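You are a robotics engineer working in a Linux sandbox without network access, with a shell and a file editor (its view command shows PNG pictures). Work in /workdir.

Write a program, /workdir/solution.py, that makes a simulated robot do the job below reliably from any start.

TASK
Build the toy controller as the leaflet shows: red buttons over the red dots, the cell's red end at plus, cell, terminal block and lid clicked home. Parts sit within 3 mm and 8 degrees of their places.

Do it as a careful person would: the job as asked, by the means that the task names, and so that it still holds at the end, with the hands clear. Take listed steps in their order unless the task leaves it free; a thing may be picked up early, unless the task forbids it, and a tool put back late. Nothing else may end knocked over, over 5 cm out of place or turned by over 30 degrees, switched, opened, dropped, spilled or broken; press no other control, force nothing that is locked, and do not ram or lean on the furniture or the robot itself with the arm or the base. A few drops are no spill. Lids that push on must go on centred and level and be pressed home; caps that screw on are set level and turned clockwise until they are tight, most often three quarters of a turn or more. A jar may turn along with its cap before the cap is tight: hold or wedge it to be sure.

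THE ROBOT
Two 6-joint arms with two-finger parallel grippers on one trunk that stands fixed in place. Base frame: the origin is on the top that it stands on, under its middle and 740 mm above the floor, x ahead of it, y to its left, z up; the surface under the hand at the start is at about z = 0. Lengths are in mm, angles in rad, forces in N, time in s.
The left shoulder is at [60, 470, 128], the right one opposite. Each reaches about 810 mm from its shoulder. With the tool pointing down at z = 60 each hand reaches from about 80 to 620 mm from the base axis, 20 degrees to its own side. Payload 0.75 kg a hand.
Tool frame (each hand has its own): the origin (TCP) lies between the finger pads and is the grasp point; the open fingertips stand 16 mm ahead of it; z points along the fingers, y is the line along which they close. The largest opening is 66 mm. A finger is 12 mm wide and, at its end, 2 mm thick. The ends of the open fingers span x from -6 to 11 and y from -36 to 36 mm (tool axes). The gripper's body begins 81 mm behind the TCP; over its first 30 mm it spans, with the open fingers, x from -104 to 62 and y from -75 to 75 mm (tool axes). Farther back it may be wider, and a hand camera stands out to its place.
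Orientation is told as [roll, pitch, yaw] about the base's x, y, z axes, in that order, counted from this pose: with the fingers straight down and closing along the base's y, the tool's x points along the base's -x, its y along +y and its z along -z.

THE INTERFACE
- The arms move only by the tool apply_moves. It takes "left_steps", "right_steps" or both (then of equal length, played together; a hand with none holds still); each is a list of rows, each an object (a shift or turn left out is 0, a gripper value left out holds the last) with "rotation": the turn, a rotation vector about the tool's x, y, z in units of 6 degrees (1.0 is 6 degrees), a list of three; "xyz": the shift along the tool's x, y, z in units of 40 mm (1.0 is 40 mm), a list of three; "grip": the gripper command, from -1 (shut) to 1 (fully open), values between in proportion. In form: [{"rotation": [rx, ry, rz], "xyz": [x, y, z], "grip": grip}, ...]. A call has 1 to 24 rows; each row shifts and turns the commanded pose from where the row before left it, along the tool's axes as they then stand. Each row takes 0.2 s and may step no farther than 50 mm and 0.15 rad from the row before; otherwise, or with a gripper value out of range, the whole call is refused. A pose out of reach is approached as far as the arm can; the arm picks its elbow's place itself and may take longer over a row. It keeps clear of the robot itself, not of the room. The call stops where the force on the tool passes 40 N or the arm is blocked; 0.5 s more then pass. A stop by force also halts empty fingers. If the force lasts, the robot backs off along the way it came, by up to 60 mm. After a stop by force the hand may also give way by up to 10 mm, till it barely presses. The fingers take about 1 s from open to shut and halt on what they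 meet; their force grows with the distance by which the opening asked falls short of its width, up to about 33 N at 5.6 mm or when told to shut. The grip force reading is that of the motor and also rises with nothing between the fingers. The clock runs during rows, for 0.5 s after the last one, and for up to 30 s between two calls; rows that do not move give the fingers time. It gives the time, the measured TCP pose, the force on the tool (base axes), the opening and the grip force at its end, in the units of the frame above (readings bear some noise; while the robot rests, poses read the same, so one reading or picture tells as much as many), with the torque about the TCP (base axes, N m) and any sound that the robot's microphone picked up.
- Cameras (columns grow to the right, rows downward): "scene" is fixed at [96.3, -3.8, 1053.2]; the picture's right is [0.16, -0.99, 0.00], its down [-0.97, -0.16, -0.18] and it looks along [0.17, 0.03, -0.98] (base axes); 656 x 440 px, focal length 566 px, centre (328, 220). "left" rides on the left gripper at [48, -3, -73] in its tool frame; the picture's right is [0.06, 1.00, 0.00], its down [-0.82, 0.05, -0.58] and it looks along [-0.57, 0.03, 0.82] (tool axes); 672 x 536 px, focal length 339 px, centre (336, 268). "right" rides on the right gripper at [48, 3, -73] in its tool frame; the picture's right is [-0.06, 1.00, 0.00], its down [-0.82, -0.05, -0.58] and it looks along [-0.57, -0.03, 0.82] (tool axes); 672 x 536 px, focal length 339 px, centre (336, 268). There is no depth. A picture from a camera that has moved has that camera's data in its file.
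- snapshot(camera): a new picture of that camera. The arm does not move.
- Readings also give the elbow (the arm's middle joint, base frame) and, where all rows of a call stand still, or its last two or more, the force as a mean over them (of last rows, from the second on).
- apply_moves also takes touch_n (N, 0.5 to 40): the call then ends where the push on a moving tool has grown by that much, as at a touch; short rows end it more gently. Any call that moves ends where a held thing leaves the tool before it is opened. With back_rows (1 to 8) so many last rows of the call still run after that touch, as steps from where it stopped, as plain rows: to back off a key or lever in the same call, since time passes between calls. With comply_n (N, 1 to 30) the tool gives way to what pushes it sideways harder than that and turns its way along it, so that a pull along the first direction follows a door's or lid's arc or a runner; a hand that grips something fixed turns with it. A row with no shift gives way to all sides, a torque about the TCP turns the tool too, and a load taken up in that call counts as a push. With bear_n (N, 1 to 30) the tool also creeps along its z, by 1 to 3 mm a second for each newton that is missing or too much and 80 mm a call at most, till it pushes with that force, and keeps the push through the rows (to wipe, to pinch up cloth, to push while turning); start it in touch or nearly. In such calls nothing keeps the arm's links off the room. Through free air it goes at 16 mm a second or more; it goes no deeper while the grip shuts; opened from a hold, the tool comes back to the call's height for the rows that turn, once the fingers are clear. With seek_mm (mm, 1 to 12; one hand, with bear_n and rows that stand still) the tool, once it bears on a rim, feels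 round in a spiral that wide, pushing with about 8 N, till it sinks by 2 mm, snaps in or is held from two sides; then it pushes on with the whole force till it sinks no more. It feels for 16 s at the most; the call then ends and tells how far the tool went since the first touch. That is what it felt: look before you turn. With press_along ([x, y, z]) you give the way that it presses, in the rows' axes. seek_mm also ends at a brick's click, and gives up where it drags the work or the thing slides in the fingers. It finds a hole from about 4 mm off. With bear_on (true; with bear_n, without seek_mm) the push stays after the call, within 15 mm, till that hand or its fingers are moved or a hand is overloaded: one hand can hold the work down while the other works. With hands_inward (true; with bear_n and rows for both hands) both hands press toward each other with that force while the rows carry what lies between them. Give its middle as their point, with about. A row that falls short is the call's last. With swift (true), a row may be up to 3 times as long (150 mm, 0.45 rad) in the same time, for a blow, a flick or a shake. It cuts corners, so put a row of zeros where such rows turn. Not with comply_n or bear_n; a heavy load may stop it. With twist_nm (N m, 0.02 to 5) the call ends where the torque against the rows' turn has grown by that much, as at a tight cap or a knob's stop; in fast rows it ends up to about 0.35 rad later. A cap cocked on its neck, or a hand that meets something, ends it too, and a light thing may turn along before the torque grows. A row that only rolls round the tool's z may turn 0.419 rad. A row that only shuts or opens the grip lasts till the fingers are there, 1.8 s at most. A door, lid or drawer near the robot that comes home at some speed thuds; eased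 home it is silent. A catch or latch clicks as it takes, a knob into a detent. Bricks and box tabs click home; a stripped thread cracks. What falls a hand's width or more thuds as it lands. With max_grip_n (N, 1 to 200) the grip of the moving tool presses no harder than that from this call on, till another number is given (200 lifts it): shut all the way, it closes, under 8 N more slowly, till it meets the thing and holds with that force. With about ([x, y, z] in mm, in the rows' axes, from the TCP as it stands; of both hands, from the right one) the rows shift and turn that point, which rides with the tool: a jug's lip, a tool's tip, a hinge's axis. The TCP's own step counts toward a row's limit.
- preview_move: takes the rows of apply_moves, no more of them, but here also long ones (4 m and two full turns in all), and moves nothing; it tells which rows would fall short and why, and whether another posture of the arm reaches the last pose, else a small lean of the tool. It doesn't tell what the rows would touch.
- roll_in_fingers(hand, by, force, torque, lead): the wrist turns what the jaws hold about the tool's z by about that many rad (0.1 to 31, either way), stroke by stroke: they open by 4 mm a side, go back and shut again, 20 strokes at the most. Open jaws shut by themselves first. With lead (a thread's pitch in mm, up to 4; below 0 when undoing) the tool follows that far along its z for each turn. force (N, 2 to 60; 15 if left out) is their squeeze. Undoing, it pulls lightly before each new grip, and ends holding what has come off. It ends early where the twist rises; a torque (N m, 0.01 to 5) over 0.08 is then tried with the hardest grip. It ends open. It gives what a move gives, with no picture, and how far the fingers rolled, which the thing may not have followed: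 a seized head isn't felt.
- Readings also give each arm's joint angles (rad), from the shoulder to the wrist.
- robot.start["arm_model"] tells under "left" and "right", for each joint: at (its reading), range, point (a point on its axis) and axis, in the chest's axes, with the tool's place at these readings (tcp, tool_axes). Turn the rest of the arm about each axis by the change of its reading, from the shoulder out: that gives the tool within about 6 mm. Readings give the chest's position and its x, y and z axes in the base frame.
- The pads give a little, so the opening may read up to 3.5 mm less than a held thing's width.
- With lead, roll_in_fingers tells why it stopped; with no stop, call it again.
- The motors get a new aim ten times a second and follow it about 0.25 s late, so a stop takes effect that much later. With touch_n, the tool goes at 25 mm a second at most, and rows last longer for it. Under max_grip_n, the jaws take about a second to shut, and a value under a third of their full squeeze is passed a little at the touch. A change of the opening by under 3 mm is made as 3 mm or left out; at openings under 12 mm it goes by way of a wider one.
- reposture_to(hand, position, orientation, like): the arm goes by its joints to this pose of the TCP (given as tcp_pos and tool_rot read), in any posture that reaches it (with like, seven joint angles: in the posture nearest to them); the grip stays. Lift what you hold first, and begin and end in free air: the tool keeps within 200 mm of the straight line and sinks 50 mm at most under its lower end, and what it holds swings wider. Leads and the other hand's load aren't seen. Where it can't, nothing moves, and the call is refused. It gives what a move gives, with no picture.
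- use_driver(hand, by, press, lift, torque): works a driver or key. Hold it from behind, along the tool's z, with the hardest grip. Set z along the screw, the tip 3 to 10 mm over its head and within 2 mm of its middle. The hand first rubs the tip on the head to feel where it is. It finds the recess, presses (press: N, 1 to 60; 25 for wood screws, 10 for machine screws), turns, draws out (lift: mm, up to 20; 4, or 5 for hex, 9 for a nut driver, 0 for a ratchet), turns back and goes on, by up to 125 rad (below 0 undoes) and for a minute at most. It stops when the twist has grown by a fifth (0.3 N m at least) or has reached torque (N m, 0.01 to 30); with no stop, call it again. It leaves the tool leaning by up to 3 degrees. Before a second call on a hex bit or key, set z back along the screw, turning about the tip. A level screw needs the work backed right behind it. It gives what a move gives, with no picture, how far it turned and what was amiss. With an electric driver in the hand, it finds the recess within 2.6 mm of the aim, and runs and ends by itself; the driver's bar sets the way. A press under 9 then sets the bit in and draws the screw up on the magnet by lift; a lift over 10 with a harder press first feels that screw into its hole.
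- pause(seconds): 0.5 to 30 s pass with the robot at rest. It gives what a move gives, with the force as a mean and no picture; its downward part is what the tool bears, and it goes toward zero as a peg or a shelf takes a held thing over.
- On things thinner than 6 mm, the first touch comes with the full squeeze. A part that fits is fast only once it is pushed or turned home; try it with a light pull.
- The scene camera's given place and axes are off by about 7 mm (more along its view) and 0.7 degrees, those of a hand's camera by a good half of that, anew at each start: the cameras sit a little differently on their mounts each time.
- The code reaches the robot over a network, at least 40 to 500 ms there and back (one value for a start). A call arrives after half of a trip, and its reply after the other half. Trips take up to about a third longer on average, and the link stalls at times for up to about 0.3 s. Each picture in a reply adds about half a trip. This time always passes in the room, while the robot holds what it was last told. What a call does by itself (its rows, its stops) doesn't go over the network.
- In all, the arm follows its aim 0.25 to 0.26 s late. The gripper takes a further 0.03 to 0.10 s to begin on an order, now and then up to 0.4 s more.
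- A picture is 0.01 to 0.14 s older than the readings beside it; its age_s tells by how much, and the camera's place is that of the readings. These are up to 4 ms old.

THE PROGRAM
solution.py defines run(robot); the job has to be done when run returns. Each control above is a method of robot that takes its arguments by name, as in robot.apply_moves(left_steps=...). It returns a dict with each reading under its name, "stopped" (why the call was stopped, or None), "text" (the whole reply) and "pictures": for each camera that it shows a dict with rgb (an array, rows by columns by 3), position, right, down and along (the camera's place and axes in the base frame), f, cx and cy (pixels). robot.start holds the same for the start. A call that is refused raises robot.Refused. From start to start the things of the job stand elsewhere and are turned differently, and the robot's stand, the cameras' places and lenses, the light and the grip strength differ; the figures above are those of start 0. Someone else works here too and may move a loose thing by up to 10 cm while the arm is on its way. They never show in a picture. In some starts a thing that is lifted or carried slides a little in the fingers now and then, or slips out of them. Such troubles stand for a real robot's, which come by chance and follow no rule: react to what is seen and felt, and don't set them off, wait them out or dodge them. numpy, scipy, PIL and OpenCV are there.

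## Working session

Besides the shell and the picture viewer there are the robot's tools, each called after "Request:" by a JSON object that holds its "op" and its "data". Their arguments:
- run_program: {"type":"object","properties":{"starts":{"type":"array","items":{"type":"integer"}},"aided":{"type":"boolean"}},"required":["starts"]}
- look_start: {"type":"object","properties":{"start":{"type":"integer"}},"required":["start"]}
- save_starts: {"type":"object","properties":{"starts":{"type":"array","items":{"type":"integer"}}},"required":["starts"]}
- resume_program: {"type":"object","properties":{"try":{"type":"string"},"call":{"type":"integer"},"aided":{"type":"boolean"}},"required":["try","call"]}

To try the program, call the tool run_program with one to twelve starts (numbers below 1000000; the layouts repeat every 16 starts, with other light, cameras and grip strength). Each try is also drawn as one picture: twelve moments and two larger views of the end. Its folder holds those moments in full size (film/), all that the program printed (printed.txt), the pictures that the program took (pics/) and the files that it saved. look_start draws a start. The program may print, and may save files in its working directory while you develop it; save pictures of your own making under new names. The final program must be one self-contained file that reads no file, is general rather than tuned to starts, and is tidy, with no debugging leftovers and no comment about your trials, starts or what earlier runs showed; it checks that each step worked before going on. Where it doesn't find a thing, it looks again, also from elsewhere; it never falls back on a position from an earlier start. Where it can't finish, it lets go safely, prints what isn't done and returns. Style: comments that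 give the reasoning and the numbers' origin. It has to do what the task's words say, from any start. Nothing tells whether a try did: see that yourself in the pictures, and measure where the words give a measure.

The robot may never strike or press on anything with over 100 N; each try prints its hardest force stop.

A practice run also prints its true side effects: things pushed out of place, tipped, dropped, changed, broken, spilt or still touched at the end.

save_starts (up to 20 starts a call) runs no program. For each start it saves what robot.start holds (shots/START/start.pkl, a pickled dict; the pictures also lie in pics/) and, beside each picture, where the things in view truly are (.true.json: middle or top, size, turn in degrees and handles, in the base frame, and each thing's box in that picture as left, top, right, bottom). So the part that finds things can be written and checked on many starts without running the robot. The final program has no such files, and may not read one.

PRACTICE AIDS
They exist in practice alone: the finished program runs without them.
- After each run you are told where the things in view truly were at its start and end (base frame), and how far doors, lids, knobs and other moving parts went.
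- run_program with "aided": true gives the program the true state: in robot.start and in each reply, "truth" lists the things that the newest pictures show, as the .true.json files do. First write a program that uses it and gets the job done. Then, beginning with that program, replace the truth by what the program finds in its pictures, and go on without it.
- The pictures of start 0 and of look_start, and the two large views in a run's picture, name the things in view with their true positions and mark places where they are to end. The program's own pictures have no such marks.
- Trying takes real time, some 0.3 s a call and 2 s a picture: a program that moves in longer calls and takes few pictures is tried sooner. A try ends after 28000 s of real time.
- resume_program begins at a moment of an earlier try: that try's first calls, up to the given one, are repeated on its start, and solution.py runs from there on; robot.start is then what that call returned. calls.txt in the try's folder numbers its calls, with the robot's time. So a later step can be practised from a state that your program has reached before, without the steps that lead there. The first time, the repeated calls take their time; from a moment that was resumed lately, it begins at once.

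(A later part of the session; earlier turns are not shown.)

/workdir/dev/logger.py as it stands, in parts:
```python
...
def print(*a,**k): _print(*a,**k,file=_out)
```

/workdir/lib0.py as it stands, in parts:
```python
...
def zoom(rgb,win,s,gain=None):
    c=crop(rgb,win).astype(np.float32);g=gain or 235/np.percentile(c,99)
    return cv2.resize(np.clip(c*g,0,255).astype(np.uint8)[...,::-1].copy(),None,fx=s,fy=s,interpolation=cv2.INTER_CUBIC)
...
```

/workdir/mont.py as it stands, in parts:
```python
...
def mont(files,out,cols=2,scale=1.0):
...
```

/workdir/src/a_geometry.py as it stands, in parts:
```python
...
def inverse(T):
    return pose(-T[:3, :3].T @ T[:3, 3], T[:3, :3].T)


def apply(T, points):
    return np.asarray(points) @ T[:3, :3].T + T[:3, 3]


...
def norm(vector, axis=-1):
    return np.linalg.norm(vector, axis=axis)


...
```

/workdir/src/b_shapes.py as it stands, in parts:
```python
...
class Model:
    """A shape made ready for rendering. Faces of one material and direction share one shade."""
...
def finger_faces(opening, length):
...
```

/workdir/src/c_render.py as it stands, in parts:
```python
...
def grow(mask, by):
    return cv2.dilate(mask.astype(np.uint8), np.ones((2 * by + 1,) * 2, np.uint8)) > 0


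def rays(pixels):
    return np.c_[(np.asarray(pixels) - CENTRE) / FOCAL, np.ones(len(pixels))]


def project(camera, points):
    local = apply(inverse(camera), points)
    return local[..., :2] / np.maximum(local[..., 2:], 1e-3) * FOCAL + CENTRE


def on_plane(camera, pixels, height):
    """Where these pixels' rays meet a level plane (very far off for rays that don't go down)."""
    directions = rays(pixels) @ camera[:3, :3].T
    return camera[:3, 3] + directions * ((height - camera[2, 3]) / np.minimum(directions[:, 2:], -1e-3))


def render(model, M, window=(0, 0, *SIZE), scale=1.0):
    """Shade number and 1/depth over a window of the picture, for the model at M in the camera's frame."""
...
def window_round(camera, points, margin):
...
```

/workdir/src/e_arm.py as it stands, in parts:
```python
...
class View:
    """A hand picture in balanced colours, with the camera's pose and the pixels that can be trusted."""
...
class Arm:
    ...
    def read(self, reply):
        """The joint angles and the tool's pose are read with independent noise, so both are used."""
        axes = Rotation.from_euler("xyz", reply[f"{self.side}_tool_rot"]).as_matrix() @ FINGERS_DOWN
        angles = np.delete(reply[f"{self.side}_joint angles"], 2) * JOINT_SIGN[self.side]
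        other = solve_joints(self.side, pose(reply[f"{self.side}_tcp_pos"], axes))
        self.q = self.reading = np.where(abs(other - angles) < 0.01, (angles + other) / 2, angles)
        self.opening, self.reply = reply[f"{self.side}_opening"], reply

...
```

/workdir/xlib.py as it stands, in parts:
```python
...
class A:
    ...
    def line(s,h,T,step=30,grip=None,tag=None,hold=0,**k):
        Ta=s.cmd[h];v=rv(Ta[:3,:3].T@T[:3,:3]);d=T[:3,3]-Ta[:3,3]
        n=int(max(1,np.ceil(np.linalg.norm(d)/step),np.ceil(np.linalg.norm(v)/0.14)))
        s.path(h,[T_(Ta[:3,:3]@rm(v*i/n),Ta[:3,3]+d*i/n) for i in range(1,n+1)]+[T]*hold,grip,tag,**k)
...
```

```bash
cd /workdir && cat src/d_calibration.py src/e_arm.py
```

```text
# ----------------------------------------------------------------------------- calibration

# The hand cameras' nominal places on the tools, as the start's readings give them.
NOMINAL_EYE = {"left": pose([47.78, -2.59, -73.84], Rotation.from_matrix(
                   [[0.0607, -0.8166, -0.574], [0.9982, 0.0498, 0.0346], [0.0003, -0.5751, 0.8181]]).as_matrix()),
               "right": pose([47.68, 2.74, -73.41], Rotation.from_matrix(
                   [[-0.0589, -0.8167, -0.574], [0.9983, -0.0483, -0.0337], [-0.0002, -0.575, 0.8181]]).as_matrix())}
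# The robot faces the mat from about 290 mm; the pictures settle where it really stands.
NOMINAL_BASE = pose([-40, -290, 0], rz(np.pi / 2))


def cross_matrix(v):
    return np.cross(np.eye(3), v)


def fingertip_shift(rgb, eye):
    """How far the open fingertips lie from where the camera at `eye` expects them (tool axes)."""
    light = np.log(blur(rgb.sum(2), 1) + 12)
    ends = []
    for s in (-1, 1):
        def corner(back, side, thick):
            section = finger_section(TIP - back)
            return section[side], s * (WIDE_OPEN / 2 + thick * section[2]), TIP - back
        # The three edges that form each fingertip's outline.
        ends += [(corner(0, 0, 0), corner(0, 1, 0)), (corner(0, 0, 0), corner(20, 0, 0)),
                 (corner(0, 1, 1), corner(20, 1, 1))]
    ends = np.repeat(np.array(ends), 8, 0)
    points = ends[:, 0] + np.tile(np.linspace(0.15, 0.85, 8), 6)[:, None] * (ends[:, 1] - ends[:, 0])
    across = (project(eye, ends[:, 1]) - project(eye, ends[:, 0]))[:, ::-1] * [1, -1]
    core = project(eye, points * [0, 1.05, 0] + [TIP_MIDDLE, 0, TIP - 10])
    outward = across * (np.sign(((project(eye, points) - core) * across).sum(1)) / norm(across))[:, None]

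    def sample(pixels):
        return cv2.remap(light, (pixels - 0.5).astype(np.float32), None, cv2.INTER_LINEAR)

    best = np.zeros(3)
    for step, n in ((0.8, 15), (0.2, 6), (0.05, 5)):
        shifts = best + step * np.array(list(itertools.product(range(-n, n + 1), repeat=3)))
        pixels, gap = project(eye, points + shifts[:, None]), outward * max(1, 2 * step)
        best = shifts[np.argmax(np.tanh((sample(pixels + gap) - sample(pixels - gap)) / 0.6).sum(1))]
    return best


class Calibration:
    """Where a tool and its camera truly are for given joint readings, learnt from all its pictures.

    The unknowns are the joints' zeros, their give per N m, the base's pose and the camera's mount.
    """
    SPREAD = np.r_[0.006, 0.01, 0.01, 0.05, 0.05, 0.05, [0.001] * 3, [0.005] * 3,
                   60, 30, 4, 0.01, 0.01, 0.06, 0.4, 0.4, 0.6, [0.007] * 3]
    READING_NOISE = 0.0007

    def __init__(self, side):
        self.side, self.sightings = side, []
        self.mount = NOMINAL_EYE[side]
        self.set(np.zeros(24))
        self.covariance = np.diag(self.SPREAD ** 2)

    def set(self, errors):
        self.errors = errors
        self.base = nudged(NOMINAL_BASE, errors[12:18])
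        self.eye = nudged(np.eye(4), errors[18:]) @ self.mount

    def joint_errors(self, q):
        return self.errors[:6] + self.errors[6:12] * joint_loads(self.side, q)

    def tool(self, q):
        return self.base @ chain(self.side, q + self.joint_errors(q))[0]

    def rough_joints(self, tools):
        """Readings for many tool poses at once, leaving out the slight give of the joints."""
        return solve_joints(self.side, inverse(self.base) @ tools) - self.errors[:6]

    def joints(self, tool):
        q = self.rough_joints(tool)
        return q - self.errors[6:12] * joint_loads(self.side, q)

    def linearised(self, q):
        """The camera's pose, and the nudge that each unknown gives it."""
        loads = joint_loads(self.side, q)
        tool, axes, at = chain(self.side, q + self.errors[:6] + self.errors[6:12] * loads)
        tool, axes, at = self.base @ tool, axes @ self.base[:3, :3].T, apply(self.base, at)
        camera = tool @ self.eye
        by_joints = np.vstack([np.cross(axes, camera[:3, 3] - at).T, axes.T])
        by_base, by_mount = np.eye(6), np.eye(6)
        by_base[:3, 3:] = -cross_matrix(camera[:3, 3] - self.base[:3, 3])
        by_mount[:3, 3:] = -cross_matrix(self.eye[:3, 3])
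        return camera, np.hstack([by_joints, by_joints * loads, by_base, np.kron(np.eye(2), tool[:3, :3]) @ by_mount])

    def predict(self, q):
        """The camera's pose and how uncertain its place is (mm)."""
        camera, J = self.linearised(q)
        return camera, np.sqrt(np.trace(J[:3] @ self.covariance @ J[:3].T))

    def learn(self, q, camera, covariance):
        self.sightings.append((q, camera, covariance + np.diag([0.1] * 3 + [0.0004] * 3) ** 2))
        early = len(self.sightings) < 8
        for _ in range(4 if early else 1):
            H = np.diag(self.SPREAD ** -2)
            g = -H @ self.errors
            for q, camera, covariance in self.sightings:
                expected, J = self.linearised(q)
                weight = np.linalg.inv(covariance + self.READING_NOISE ** 2 * J[:, :6] @ J[:, :6].T)
                miss = difference(camera, expected)
                if not early:       # a stray sighting must not spoil the rest
                    weight = weight / (1 + miss @ weight @ miss / 60)
                H, g = H + J.T @ weight @ J, g + J.T @ weight @ miss
            self.covariance = np.linalg.inv(H)
            self.set(self.errors + self.covariance @ g)


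def squares_off(rgb, camera):
    """By how many whole squares the camera is misplaced, going by the housing's red dots."""
    red = (rgb[..., 0] > 1.55 * rgb[..., 1]) & (rgb[..., 0] > 1.4 * rgb[..., 2]) & (rgb[..., 0] > 50)
    _, _, stats, middles = cv2.connectedComponentsWithStats(red.view(np.uint8))
    middles = middles[1:][stats[1:, cv2.CC_STAT_AREA] >= 8]
    if len(middles) < 4:
        return None
    gaps = (DOTS[:, None] - on_plane(camera, middles + 0.5, FLOOR)).reshape(-1, 3)
    squares = np.round(gaps / GRID_PITCH) * GRID_PITCH + 0.0
    shifts, votes = np.unique(squares[norm(gaps - squares) < 2], axis=0, return_counts=True)
    return shifts[np.argmax(votes)] if len(votes) and votes.max() >= 4 else None


# ----------------------------------------------------------------------------- one arm

class Trouble(Exception):
    """A step went wrong; the job looks again and takes that step afresh."""


class View:
    """A hand picture in balanced colours, with the camera's pose and the pixels that can be trusted."""

    def __init__(self, camera, rgb, usable):
        self.camera, self.rgb, self.usable = camera, rgb, usable


MAT_COLOUR = np.array([70, 85, 100], np.float32)      # pictures are balanced to give the mat this colour


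def between(a, b, share):
    return nudged(a, share * difference(b, a))


def rows_needed(a, b, mm, rad):
    step = difference(b, a)
    return max(1, int(np.ceil(max(norm(step[:3]) / mm, norm(step[3:]) / rad))))


class Arm:
    """Moves one hand to true poses, allowing for its joints' friction, and takes its pictures."""

    def __init__(self, robot, side):
        self.robot, self.side = robot, side
        self.calibration = Calibration(side)
        self.gains, self.held = np.ones(3, np.float32), None
        self.read(robot.start)
        self.aim, self.heading, self.in_step = self.q, np.zeros(6), False
        # Each joint comes to rest off its aim by: bias + give * load - friction * way it last went.
        self.lag_terms = np.c_[np.zeros((6, 2)), [0.0065, 0.017, 0.011, 0.006, 0.005, 0.006]]
        self.lag_doubt = np.array([np.diag([0.005, 0.003, 0.4 * friction]) ** 2 for friction in self.lag_terms[:, 2]])

    def read(self, reply):
        """The joint angles and the tool's pose are read with independent noise, so both are used."""
        axes = Rotation.from_euler("xyz", reply[f"{self.side}_tool_rot"]).as_matrix() @ FINGERS_DOWN
        angles = np.delete(reply[f"{self.side}_joint angles"], 2) * JOINT_SIGN[self.side]
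        other = solve_joints(self.side, pose(reply[f"{self.side}_tcp_pos"], axes))
        self.q = self.reading = np.where(abs(other - angles) < 0.01, (angles + other) / 2, angles)
        self.opening, self.reply = reply[f"{self.side}_opening"], reply

    @property
    def tool(self):
        return self.calibration.tool(self.q)

    def lag_features(self, q, heading):
        return np.c_[np.ones(6), joint_loads(self.side, q), -heading]

    def lag(self, q, heading):
        return (self.lag_terms * self.lag_features(q, heading)).sum(1)

    def learn_lag(self, joints):
        features, surprise = self.lag_features(self.q, self.heading), self.q - self.aim - self.lag(self.q, self.heading)
        for j in np.nonzero(joints)[0]:
            spread = self.lag_doubt[j] @ features[j]
            gain = spread / (features[j] @ spread + 0.002 ** 2)
            self.lag_terms[j] += gain * surprise[j]
            self.lag_doubt[j] -= np.outer(gain, spread)

    def jump(self, q):
        """Goes to an absolute aim, which also tells us again what the robot's own aim is."""
        heading = np.sign(q - self.q)
        aim = q - self.lag(q, heading)
        T = chain(self.side, aim)[0]
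        self.read(self.robot.reposture_to(
            hand=self.side, position=T[:3, 3].tolist(), like=np.insert(aim * JOINT_SIGN[self.side], 2, 0).tolist(),
            orientation=Rotation.from_matrix(T[:3, :3] @ FINGERS_DOWN).as_euler("xyz").tolist()))
        self.aim, self.heading, self.in_step = aim, heading, not self.reply["stopped"]

    def follow(self, goals, opening=None, **options):
        """Passes through these joint readings, one a row. Gives why it stopped short, or None."""
        start, q, heading, aims = self.q, self.q, self.heading, [self.aim]
        unexplained = start - self.aim - self.lag(start, heading)
        for goal in goals:
            moves = abs(goal - q) > 0.0007
            heading, q = np.where(moves, np.sign(goal - q), heading), np.where(moves, goal, q)
            aims.append(q - self.lag(q, heading) - unexplained * np.exp(-((q - start) / 0.1) ** 2))
        rows, corners = [], [chain(self.side, aim)[0] for aim in aims]
        for a, b in zip(corners, corners[1:]):
            n = rows_needed(a, b, 49, 0.148)
            for k in range(n):
                step = inverse(between(a, b, k / n)) @ between(a, b, (k + 1) / n)
                rows.append({"xyz": (step[:3, 3] / 40).tolist(), "rotation": (rotvec(step[:3, :3]) / (6 * DEG)).tolist()})
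        if opening is not None:
            rows[0]["grip"] = grip_value(opening)
        for k in range(0, len(rows), 24):
            self.read(self.robot.apply_moves(**{f"{self.side}_steps": rows[k:k + 24]}, **options))
            short = [words for words in ("out of reach", "would meet") if words in self.reply["text"]]
            if self.reply["stopped"] or short:
                self.aim, self.heading, self.in_step = self.q, np.zeros(6), False
                return self.reply["stopped"] or short[0]
        self.aim, self.heading = aims[-1], heading
        if self.in_step and not options:
            self.learn_lag((abs(q - start) > 0.01) & (abs(self.q - q) < 0.02))
        return None

    def joints(self, tool):
        q = self.calibration.joints(tool)
        if np.isnan(q).any():
            raise Trouble("a pose is out of reach")
        return q

    def straight(self, start, goal, mm):
        n = rows_needed(start, goal, mm, 0.11)
        return [self.joints(between(start, goal, (k + 1) / n)) for k in range(n)]

    def grip(self, opening):
        self.read(self.robot.apply_moves(**{f"{self.side}_steps": [{"grip": grip_value(opening)}]}))

    def find_fingertips(self, pictures):
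        """Corrects the camera's mount. In the mean of several pictures only the fingers stay sharp."""
        nominal = NOMINAL_EYE[self.side]
        self.calibration.mount = shifted(nominal, -fingertip_shift(np.mean(pictures, 0, np.float32), nominal))
        self.calibration.set(self.calibration.errors)

    def look(self):
        picture = self.robot.snapshot(camera=self.side)["pictures"][self.side]
        told = solve_joints(self.side, pose(picture["position"], np.c_[picture["right"], picture["down"], picture["along"]])
                            @ inverse(NOMINAL_EYE[self.side]))
        reading = np.where(abs(told - self.reading) < 0.01, (told + self.reading) / 2, self.reading)
        rgb = np.asarray(picture["rgb"], np.float32)
        camera, doubt = self.calibration.predict(reading)
        fingers = render(Model(finger_faces(self.opening, 85)), inverse(self.calibration.eye))[0] > 0
        usable = ~grow(fingers, 4)
        mat = bare_mat(rgb, ~grow(fingers, 10), camera, min(doubt, 30))
        if mat.sum() > 4000:
            self.gains = MAT_COLOUR / np.median(rgb[mat], 0)
        found = camera_from_grid(rgb, ~grow(~mat, 3), camera, doubt > 2)
        rgb, self.q = rgb * self.gains, reading
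        if found:
            measured, covariance = found
            if doubt > 4:
                shift = squares_off(rgb, measured)
            else:
                shift = np.round((camera[:3, 3] - measured[:3, 3]) / GRID_PITCH) * GRID_PITCH * [1, 1, 0]
            if shift is not None and norm(measured[:3, 3] + shift - camera[:3, 3]) < 3 + 3 * doubt:
                camera = shifted(measured, shift)
                self.calibration.learn(reading, camera, covariance)
                self.q = self.joints(camera @ inverse(self.calibration.eye))
        return View(camera, rgb, usable)


def grip_value(opening):
    return float(np.clip(2 * opening / WIDE_OPEN - 1, -1, 1))
```

```bash
cd /workdir && cat dev/logger.py dev/survey.py
```

```text
import pickle,time,traceback
np.set_printoptions(suppress=True,linewidth=200,precision=2)
LOG=[]
class Spy:
    def __init__(s,robot): s._r=robot;s.start=robot.start;s.Refused=robot.Refused;LOG.append(('start',{},robot.start))
    def __getattr__(s,name):
        def call(**k):
            r=getattr(s._r,name)(**k);LOG.append((name,k,r));return r
        return call
def save_log():
    pickle.dump(LOG,open('log.pkl','wb'))
_out=open('debug.txt','w',buffering=1);_print=print
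def print(*a,**k): _print(*a,**k,file=_out)
def viewpoint(arm,point,distance,pixel=(336,150),want=None,pitches=(-45,-30,-15,0,15),low=60):
    axes=np.array([rz(y)@ry(p*DEG)@FINGERS_DOWN for y in np.arange(24)*15*DEG for p in pitches])
    ray=rays([pixel])[0];sight=axes@arm.calibration.eye[:3,:3]@(ray/norm(ray))
    T=np.tile(np.eye(4),(len(axes),1,1));T[:,:3,:3]=axes;T[:,:3,3]=point-distance*sight-axes@arm.calibration.eye[:3,3]
    q=arm.calibration.rough_joints(T)
    ok=((q>JOINT_LOW)&(q<JOINT_HIGH)).all(1)&(T[:,2,3]>low+16)&(T[:,1,3]-104*T[:,1,0]<230+.3*T[:,2,3])&(T[:,1,3]<220)
    cost=abs(q-arm.q).max(1)*.5+abs(q[:,5])*.2+3*(1+sight[:,2]) if want is None else norm(sight-want)+.05*abs(q-arm.q).max(1)
    cost=np.where(ok,cost,9e9)
    return T[cost.argmin()] if ok.any() else None
def travel(arm,T,floor=90):
    a,b=arm.q,arm.joints(T);n=int(max(abs(b-a).max()/.1,norm(arm.tool[:3,3]-T[:3,3])/35))+1;goals=[]
    for u in np.r_[np.arange(1,n)/n,1-.25/n]:
        q=a+(b-a)*u;M=arm.calibration.tool(q);lift=min(floor,T[2,3]+20,arm.tool[2,3]+20)-M[2,3]
        if lift>0:
            q2=arm.calibration.joints(shifted(M,UP*lift));q=q if np.isnan(q2).any() else q2
        goals.append(q)
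    why=arm.follow(goals+[b])
    LOG.append(('moved',dict(side=arm.side,goal=b,aim=arm.aim,heading=arm.heading,q=arm.q,start=a),{}))
    if why:
        print('STOP',why,arm.reply['text'][:300]);arm.jump(b)
def see(arm,tag):
    t0=time.process_time();n=len(arm.calibration.sightings);pred,doubt=arm.calibration.predict(arm.reading)
    v=arm.look();good=len(arm.calibration.sightings)>n
    print(arm.side,tag,'doubt %.1f'%doubt,good,difference(v.camera,pred)*[1,1,1,1e3,1e3,1e3],arm.gains,'%.2fs'%(time.process_time()-t0))
    LOG.append(('view',dict(side=arm.side,tag=tag,camera=v.camera,gains=arm.gains,good=good,opening=arm.opening,eye=arm.calibration.eye,base=arm.calibration.base,q=arm.q),{}))
    return v
def park(arm):
    s=1 if arm.side=='left' else -1
    return solve_joints(arm.side,pose([300,400*s,150],rz(-.28*s)@FINGERS_DOWN))
def wrist(arm,goal):
    tool,axes,at=chain(arm.side,arm.q);B=arm.calibration.base[:3,:3];tip=apply(tool,[3.5,0,20])
    J=np.vstack([B@np.cross(axes,tip-at).T,B@axes.T]);off=pose([3.5,0,20]);e=difference(goal@off,arm.tool@off)
    return arm.q+np.r_[0,0,0,np.linalg.solve(J[[0,1,5],3:],e[[0,1,5]])]
def steps(arm,s):
    rng=np.random.default_rng(int(abs(arm.q.sum())*1e6))
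    def note(tag,goal,q0,aim0,h0,pic=True):
        qr=arm.q
        if pic: see(arm,('step',tag))
        off=pose([3.5,0,20]);e=difference(arm.tool@off,goal@off);print('   STEP',tag,e*[1,1,1,1e3,1e3,1e3])
        LOG.append(('step',dict(side=arm.side,tag=tag,e=e,q0=q0,aim0=aim0,h0=h0,q=arm.q,aim=arm.aim,h=arm.heading,lag=arm.lag_terms.copy(),goal=arm.joints(goal),qr=qr),{}))
    for k in range(3):
        for _ in range(100):
            T=pose([s*rng.uniform(0,200),rng.uniform(0,110),110],rz(rng.uniform(0,6.3))@FINGERS_DOWN);q=arm.calibration.rough_joints(T)
            if ((q>JOINT_LOW)&(q<JOINT_HIGH)).all() and abs(q[5])<2: break
        else: continue
        st=(arm.q,arm.aim,arm.heading);travel(arm,T,130);note('arrive',T,*st,pic=False)
        T=shifted(T,-15*UP);st=(arm.q,arm.aim,arm.heading);arm.follow(arm.straight(arm.tool,T,6));note('down15',T,*st)
        st=(arm.q,arm.aim,arm.heading)
        if k==2: arm.follow([arm.joints(T)]*2);note('all',T,*st)
        else: arm.follow([wrist(arm,T)]*2);note('wrist',T,*st)
        T=shifted(arm.tool,-8*UP);st=(arm.q,arm.aim,arm.heading);arm.follow(arm.straight(arm.tool,T,3));note('down8',T,*st)
def extras(arm):
    for p,d,want in(((0,250,60),300,(.75,.3,-.55)),((-130,280,30),260,(.2,.7,-.6))):
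        T=viewpoint(arm,np.array(p),d,(336,170),np.array(want),pitches=(-45,-30,-15,0))
        if T is not None: travel(arm,T);see(arm,('extra',p))
def work(robot):
    arms={h:Arm(robot,h) for h in SHOULDER};truth=[]
    for h,arm in arms.items():
        arm.find_fingertips([robot.start['pictures'][h]['rgb']]);arm.jump(park(arm))
        print(h,'jump err',(arm.q-park(arm))*1e3,arm.reply['t'])
    for h,arm in arms.items():
        s=-1 if h=='left' else 1
        pts=[(20*s,0),(70*s,20),(170*s,-70),(320*s,-70),(320*s,50),(170*s,50),(170*s,165),(320*s,165),(40*s,150)]
        for x,y in pts:
            T=viewpoint(arm,np.array([x,y,15]),250)
            if T is None: print('no viewpoint',x,y);continue
            travel(arm,T);see(arm,('survey',x,y));truth+=LOG[-2][2].get('truth',[])
        things=[]
        for t in truth:
            if not any(norm(np.array(t['centre'])-u['centre'])<4 for u in things): things.append(t)
        n=0
        for t in things:
            p=apply(arm.calibration.base,t['centre'])
            odd=t.get('tilt',0)>8 or any(w in t['name'] for w in('terminal','cell'))
            if p[0]*s>-5 and any(w in t['name'] for w in('switch','pad','terminal','cell')) and (odd or n<1):
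                n+=not odd
                T=viewpoint(arm,p,135,(336,190),pitches=(-40,-30,-15,0),low=45)
                if T is None: print('no viewpoint',t);continue
                travel(arm,T);see(arm,('close',t['name'],p))
        steps(arm,s)
        if h=='left': extras(arm)
        travel(arm,arm.calibration.tool(park(arm)))
        print(h,'errors',arm.calibration.errors*np.r_[[1e3]*12,1,1,1,1e3,1e3,1e3,1,1,1,1e3,1e3,1e3]);print(arm.lag_terms.T*1e3,arm.reply['t'])
    robot.snapshot(camera='scene')
def run(robot):
    t0=time.time()
    try: work(Spy(robot))
    except Exception: traceback.print_exc()
    save_log();_print('wall',time.time()-t0,time.strftime('%X'))
```

```bash
cd /workdir && cat mont.py && cat > slib.py <<'EOF'
exec(open('/workdir/lib0.py').read())
def survey(k):
    d=('runs/006_start%d' if k in(6,14) else 'runs/007_start%d')%k
    L=pickle.load(open('/workdir/'+d+'/log.pkl','rb'));out=[];truth=[]
    for i,(n,kw,r) in enumerate(L):
        if n=='view':
            snap=L[i-1][2];rgb=np.asarray(snap['pictures'][kw['side']]['rgb'],np.float32)*kw['gains']
            fingers=render(Model(finger_faces(kw['opening'],85)),inverse(kw['eye']))[0]>0
            v=View(kw['camera'],rgb,~grow(fingers,4));v.tag=kw['tag'];v.side=kw['side'];v.good=kw['good'];v.truth=snap.get('truth',[]);v.base=kw['base'];v.eye=kw['eye'];v.q=kw['q'];out.append(v)
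    for v in out:
        v.base=[u for u in out if u.side==v.side][-1].base
    return out
SURV=[0,1,3,4,6,7,8,9,10,11,12,13,14,15]
def show(v,g=1.3): return np.clip(v.rgb*g,0,255).astype(np.uint8)[...,::-1].copy()
EOF
cat > t16.py <<'EOF'
exec(open('slib.py').read())
V=survey(0)
for i,v in enumerate(V): print(i,v.side,v.tag[:2],v.good,v.camera[:3,3])
ims=[show(v) for v in V if v.tag[0] in('extra',)]+[show(v) for v in V if v.tag[0]=='survey'][:4]
cv2.imwrite('v/a.png',np.vstack([np.hstack(ims[:3]),np.hstack(ims[3:6])]))
print(V[0].truth)
EOF
python3 t16.py
```

```text
import sys, cv2, numpy as np
def mont(files,out,cols=2,scale=1.0):
    ims=[cv2.imread(f) if isinstance(f,str) else f for f in files]
    ims=[cv2.resize(i,None,fx=scale,fy=scale,interpolation=cv2.INTER_AREA if scale<1 else cv2.INTER_CUBIC) for i in ims]
    h=max(i.shape[0] for i in ims);w=max(i.shape[1] for i in ims)
    rows=(len(ims)+cols-1)//cols
    M=np.zeros((rows*h,cols*w,3),np.uint8)
    for k,i in enumerate(ims):
        M[k//cols*h:k//cols*h+i.shape[0],k%cols*w:k%cols*w+i.shape[1]]=i
    cv2.imwrite(out,M)
if __name__=='__main__':
    mont(sys.argv[4:],sys.argv[1],int(sys.argv[2]),float(sys.argv[3]))
0 left ('survey', -20) True [-17.86 -32.86 239.16]
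1 left ('survey', -70) True [-70.39  16.47 264.  ]
2 left ('survey', -170) True [-173.9   -72.75  266.81]
3 left ('survey', -320) True [-323.79  -76.47  265.75]
4 left ('survey', -320) True [-316.86   45.56  262.45]
5 left ('survey', -170) True [-170.63   44.07  266.56]
6 left ('survey', -170) True [-203.77  107.29  250.69]
7 left ('survey', -320) True [-319.3   162.58  268.2 ]
8 left ('survey', -40) True [-84.29  99.15 258.24]
9 left ('close', 'large micro switch') True [-324.3   -22.44  143.39]
10 left ('close', 'large micro switch') True [-364.75  -17.19  132.84]
11 left ('close', 'rechargeable cell') True [-221.97   26.69  145.23]
12 left ('step', 'down15') True [-79.21 -20.16 165.27]
13 left ('step', 'wrist') True [-79.38 -20.04 164.71]
14 left ('step', 'down8') True [-79.22 -19.91 156.08]
15 left ('step', 'down15') True [-146.19  139.57  167.09]
16 left ('step', 'wrist') True [-146.08  138.27  165.68]
17 left ('step', 'down8') True [-144.38  138.36  158.54]
18 left ('step', 'down15') True [-89.81  -4.71 165.64]
19 left ('step', 'all') True [-90.14  -4.94 164.88]
20 left ('step', 'down8') True [-90.52  -5.8  156.94]
21 left ('extra', (0, 250, 60)) True [-218.57  186.28  258.61]
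22 left ('extra', (-130, 280, 30)) True [-177.89   89.96  197.98]
23 right ('survey', 20) True [134.42 -26.73 247.62]
24 right ('survey', 70) True [130.   -13.6  254.47]
25 right ('survey', 170) True [173.26 -73.51 264.8 ]
26 right ('survey', 320) True [324.83 -77.7  264.83]
27 right ('survey', 320) True [319.58  46.19 266.21]
28 right ('survey', 170) True [171.82  44.17 267.22]
29 right ('survey', 170) True [214.51 115.97 250.65]
30 right ('survey', 320) True [319.31 161.27 269.02]
31 right ('survey', 40) True [151.67  85.49 229.73]
32 right ('close', 'wooden key pad') True [206.22 -41.37 146.51]
33 right ('step', 'down15') True [191.47 106.31 165.59]
34 right ('step', 'wrist') True [191.62 106.   164.05]
35 right ('step', 'down8') True [192.64 105.03 157.23]
36 right ('step', 'down15') True [126.99  34.62 165.92]
37 right ('step', 'wrist') True [126.25  33.53 163.28]
38 right ('step', 'down8') True [126.06  33.55 158.7 ]
39 right ('step', 'down15') True [134.59 -16.   165.21]
40 right ('step', 'all') True [133.17 -14.38 165.38]
41 right ('step', 'down8') True [133.98 -14.9  155.29]
[{'name': 'large micro switch', 'centre': [303.0, 322.0, 20.0], 'size': [28.0, 10.0, 19.0], 'yaw': 154.0, 'tilt': 0, 'foot_top_z': [11.0, 30.0]}, {'name': 'large micro switch', 'centre': [169.0, 199.0, 9.0], 'size': [28.0, 10.0, 19.0], 'yaw': -59.0, 'tilt': 0, 'foot_top_z': [0.0, 19.0]}, {'name': 'large micro switch', 'centre': [208.0, 250.0, 20.0], 'size': [28.0, 10.0, 19.0], 'yaw': -80.0, 'tilt': 0, 'foot_top_z': [11.0, 30.0]}, {'name': 'large micro switch', 'centre': [313.0, 376.0, 5.0], 'size': [28.0, 10.0, 19.0], 'yaw': 166.0, 'tilt': 90, 'foot_top_z': [0.0, 10.0]}, {'name': 'large micro switch', 'centre': [355.0, 312.0, 20.0], 'size': [28.0, 10.0, 19.0], 'yaw': 177.0, 'tilt': 0, 'foot_top_z':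 [11.0, 30.0]}, {'name': 'large micro switch', 'centre': [336.0, 147.0, 20.0], 'size': [28.0, 10.0, 19.0], 'yaw': 100.0, 'tilt': 0, 'foot_top_z': [11.0, 30.0]}, {'name': 'large micro switch', 'centre': [463.0, 216.0, 20.0], 'size': [28.0, 10.0, 19.0], 'yaw': -5.0, 'tilt': 0, 'foot_top_z': [11.0, 30.0]}, {'name': 'large micro switch', 'centre': [374.0, 269.0, 20.0], 'size': [28.0, 10.0, 19.0], 'yaw': -96.0, 'tilt': 0, 'foot_top_z': [11.0, 30.0]}, {'name': 'wooden key pad', 'centre': [268.0, -150.0, 21.0], 'size': [22.0, 13.0, 20.0], 'yaw': -90.0, 'tilt': 0, 'foot_top_z': [11.0, 31.0]}, {'name': 'wooden key pad', 'centre': [290.0, -192.0, 21.0], 'size': [22.0, 13.0, 20.0], 'yaw': -69.0, 'tilt': 0, 'foot_top_z': [11.0, 31.0]}, {'name': 'wooden key pad', 'centre': [453.0, -174.0, 21.0], 'size': [22.0, 13.0, 20.0], 'yaw': 14.0, 'tilt': 0, 'foot_top_z': [11.0, 31.0]}, {'name': 'wooden key pad', 'centre': [301.0, -320.0, 21.0], 'size': [22.0, 13.0, 20.0], 'yaw': -118.0, 'tilt': 0, 'foot_top_z': [11.0, 31.0]}, {'name': 'wooden key pad', 'centre': [431.0, -204.0, 21.0], 'size': [22.0, 13.0, 20.0], 'yaw': -166.0, 'tilt': 0, 'foot_top_z': [11.0, 31.0]}, {'name': 'wooden key pad', 'centre': [399.0, -307.0, 21.0], 'size': [22.0, 13.0, 20.0], 'yaw': 167.0, 'tilt': 0, 'foot_top_z': [11.0, 31.0]}, {'name': 'wooden key pad', 'centre': [362.0, -153.0, 21.0], 'size': [22.0, 13.0, 20.0], 'yaw': -145.0, 'tilt': 0, 'foot_top_z': [11.0, 31.0]}, {'name': 'wooden key pad', 'centre': [375.0, -242.0, 21.0], 'size': [22.0, 13.0, 20.0], 'yaw': 147.0, 'tilt': 0, 'foot_top_z': [11.0, 31.0]}]
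```

View /workdir/v/a.png

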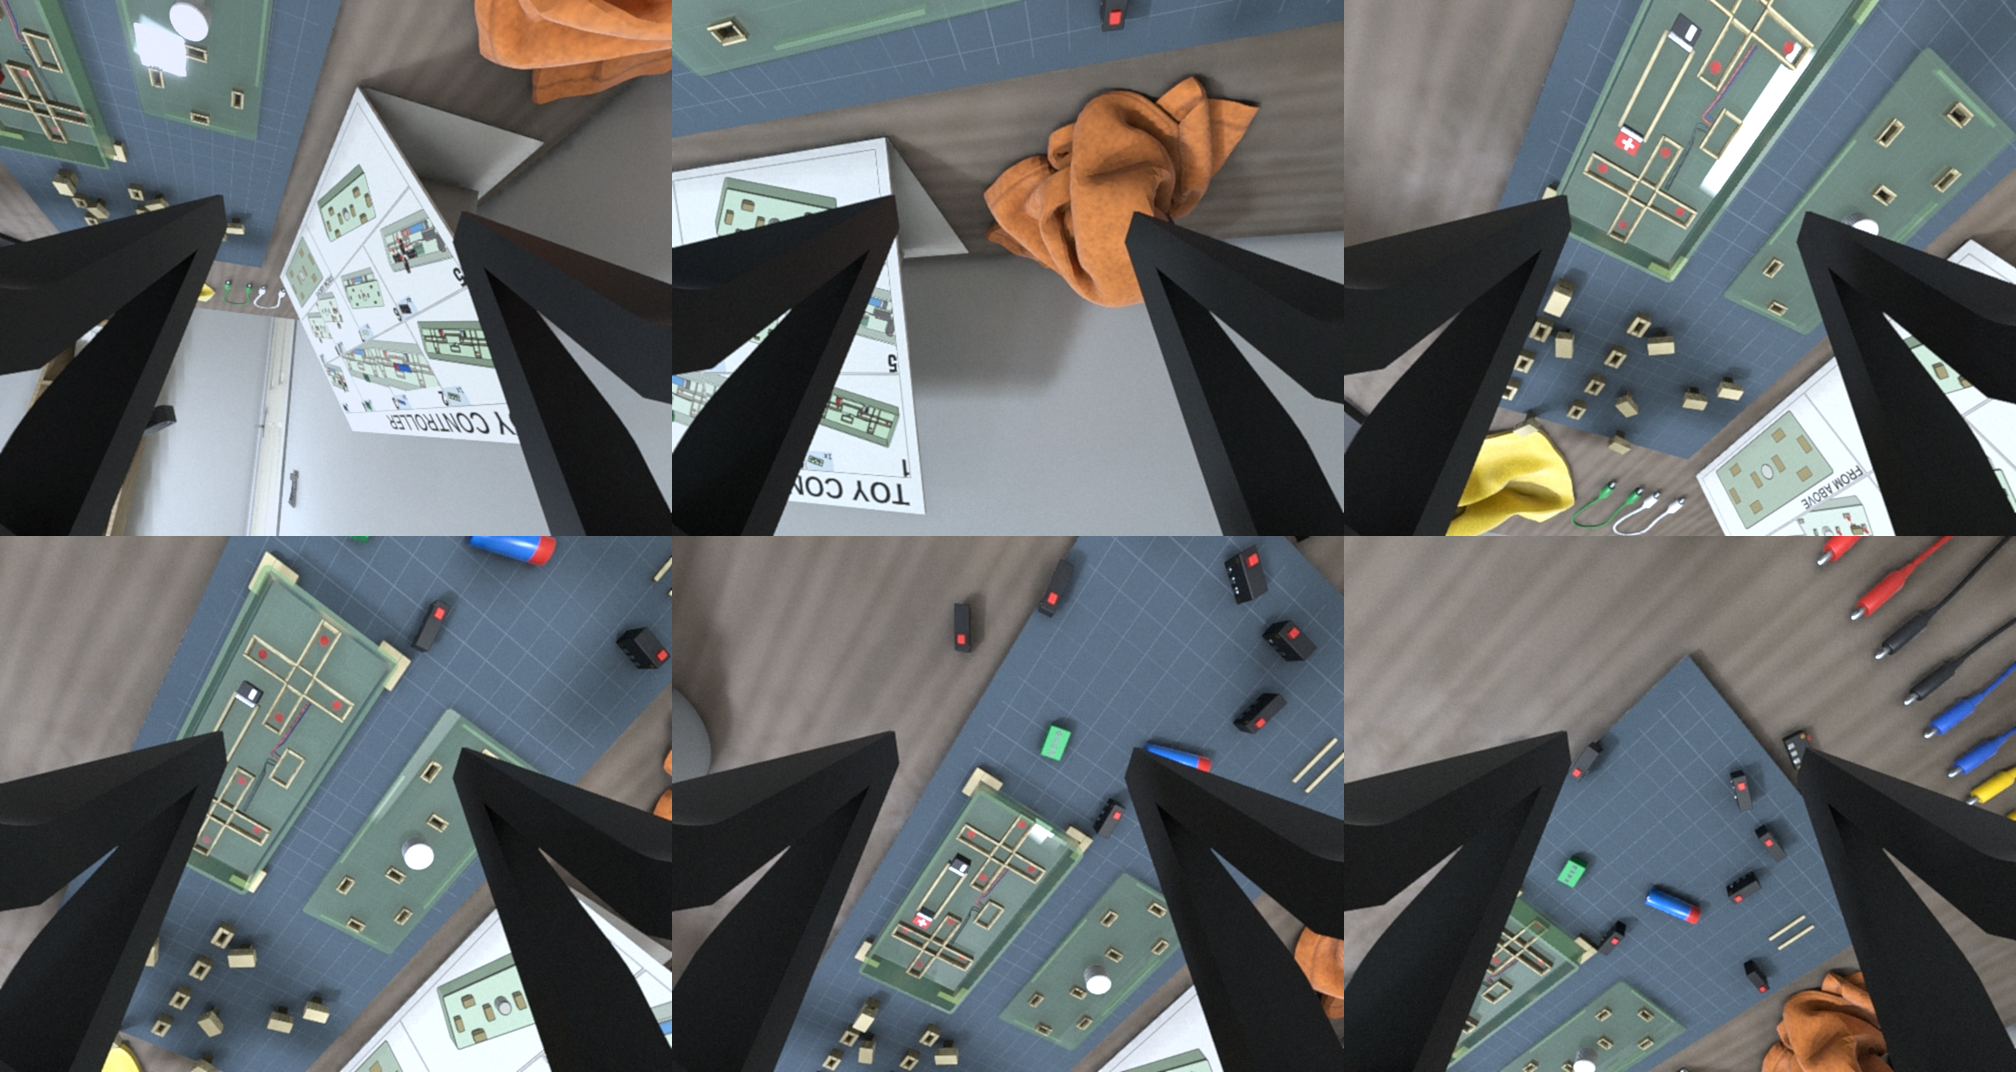

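```bash
cd /workdir && cat > t16.py <<'EOF'
exec(open('slib.py').read())
V=survey(0)
def tri(obs):
    A=np.zeros((3,3));b=np.zeros(3)
    for v,p in obs:
        d=v.camera[:3,:3]@rays([p])[0];d/=norm(d);P=np.eye(3)-np.outer(d,d);A+=P;b+=P@v.camera[:3,3]
    x=np.linalg.solve(A,b);return x,[norm(project(v.camera,x)-p).round(1) for v,p in obs]
print('leaflet foot left',tri([(V[21],(358,88)),(V[22],(886-672,139))]))
print('leaflet foot right',on_plane(V[21].camera,[(280,275)],0), on_plane(V[0].camera,[(1697-1344,474)],0))
print('top left?',on_plane(V[22].camera,[(924-672,513)],0))
# top-left corner: assume same X as foot
x0=tri([(V[21],(358,88)),(V[22],(886-672,139))])[0]
v=V[22];d=v.camera[:3,:3]@rays([(924-672,513)])[0];print('top-left',v.camera[:3,3]+d*(x0[0]-v.camera[0,3])/d[0])
v=V[21];d=v.camera[:3,:3]@rays([(352,431)])[0]
for X in(250,280,300,320):print('top-right',v.camera[:3,3]+d*(X-v.camera[0,3])/d[0])
def wire(im,v,pts,s,win,col):
    P=(project(v.camera,np.array(pts,float))-win[:2])*s
    cv2.polylines(im,[np.round(P*16).astype(np.int32)-8],True,col,1,cv2.LINE_AA,4)
ims=[]
for i,c in((12,(-100,45,25)),(18,(-100,-45,25)),(36,(100,45,25)),(39,(100,-45,25))):
    v=V[i];win=window_round(v.camera,np.array(c)+np.array(list(itertools.product((-28,28),(-28,28),(-14,14)))),2)
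    if win is None: continue
    s=4;im=zoom(v.rgb,win,s,1.5)
    for z,col in((11,(0,0,255)),(38,(0,255,255))):
        wire(im,v,[(102,48,z),(-102,48,z),(-102,-48,z),(102,-48,z)],s,np.array(win),col)
    ims.append(im[:700,:900])
mont(ims,'v/a.png',2)
EOF
python3 t16.py
```

```text
leaflet foot left (array([-41.82, 253.84,   5.94]), [np.float64(0.6), np.float64(0.6)])
leaflet foot right [[379.2  258.56   0.  ]] [[382.53 263.74   0.  ]]
top left? [[ 96474.18 224891.95  47050.96]]
top-left [-41.82 406.46 263.94]
top-right [250.   360.52 262.81]
top-right [280.   371.68 263.08]
top-right [300.   379.12 263.26]
top-right [320.   386.55 263.44]/workdir/t16.py:18: RuntimeWarning: invalid value encountered in cast
  cv2.polylines(im,[np.round(P*16).astype(np.int32)-8],True,col,1,cv2.LINE_AA,4)
```

View /workdir/v/a.png

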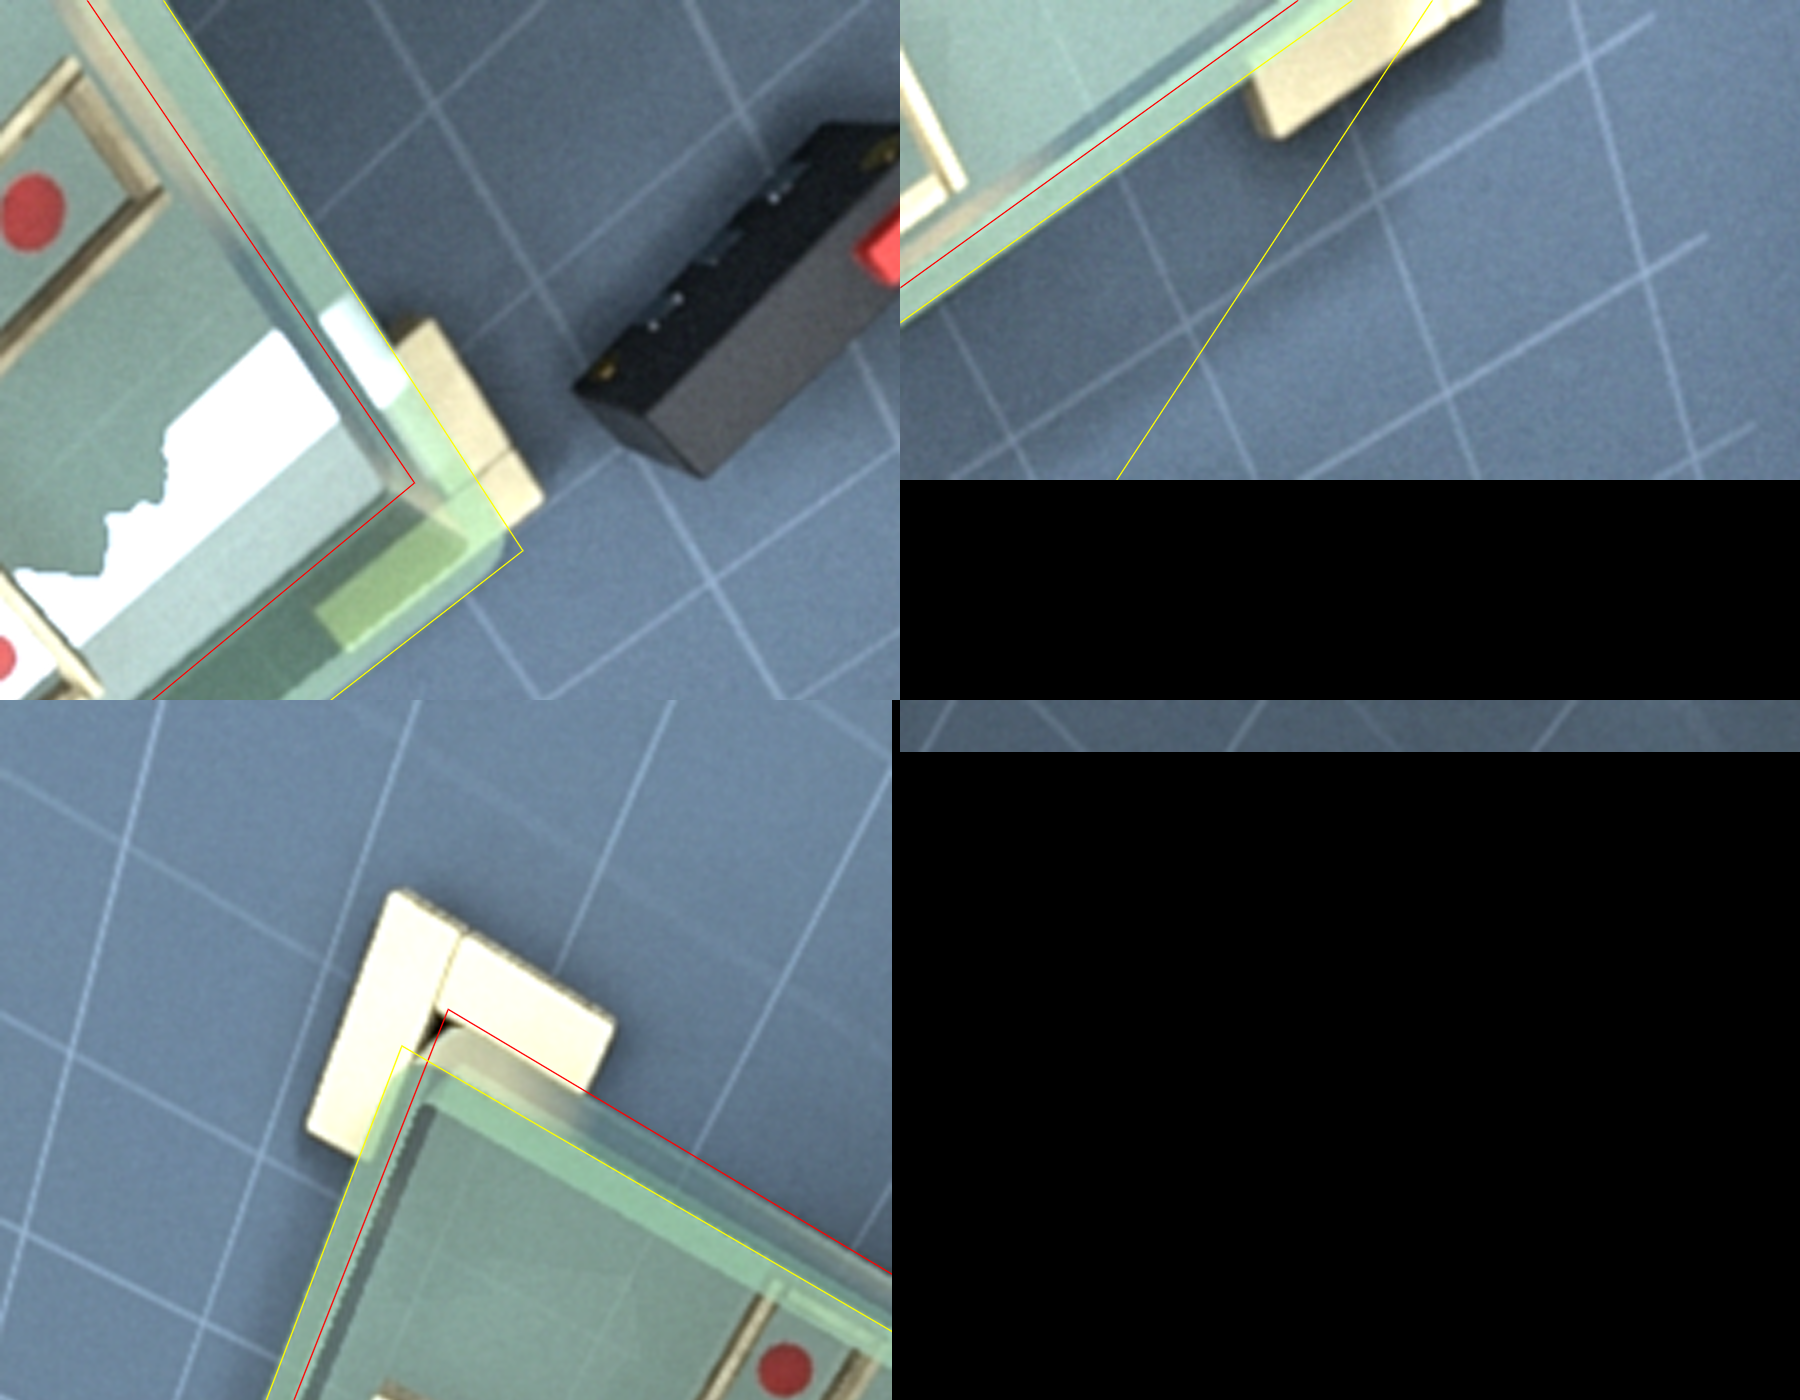

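```bash
cd /workdir && cat > t16.py <<'EOF'
exec(open('slib.py').read())
def mosaic(V,z=11,s=1.0,X=(-480,480),Y=(-180,330)):
    xs=np.arange(X[0],X[1],1/s)+.5/s;ys=np.arange(Y[1],Y[0],-1/s)-.5/s
    G=np.stack([*np.meshgrid(xs,ys),np.full((len(ys),len(xs)),z)],-1);best=np.full(G.shape[:2],1e9);out=np.zeros(G.shape,np.float32)
    for v in V:
        if v.tag[0]!='survey' or not v.good: continue
        p=(project(v.camera,G)-.5).astype(np.float32);ok=cv2.remap(v.usable.astype(np.uint8),p,None,cv2.INTER_NEAREST)>0
        ok&=apply(inverse(v.camera),G)[...,2]>10
        d=norm(G[...,:2]-v.camera[:2,3]);m=ok&(d<best);best[m]=d[m];out[m]=cv2.remap(v.rgb,p,None,cv2.INTER_LINEAR)[m]
    im=np.clip(out*1.4,0,255).astype(np.uint8)[...,::-1].copy()
    P=lambda x,y:(int((x-X[0])*s),int((Y[1]-y)*s))
    cv2.rectangle(im,P(-330,-75),P(330,215),(0,255,255),1);cv2.line(im,P(-42,254),P(378,254),(0,0,255),1)
    for x in range(-400,401,100): cv2.putText(im,str(x),P(x,-175),0,.4,(0,255,255));cv2.line(im,P(x,-180),P(x,-165),(0,255,255))
    for y in range(-100,301,100): cv2.putText(im,str(y),P(-478,y),0,.4,(0,255,255));cv2.line(im,P(-480,y),P(-450,y),(0,255,255))
    return im
if __name__=='__main__':
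    mont([mosaic(survey(k)) for k in(0,3,7,9,12,15)],'v/a.png',2)
EOF
python3 t16.py
```

```text
(no output)
```

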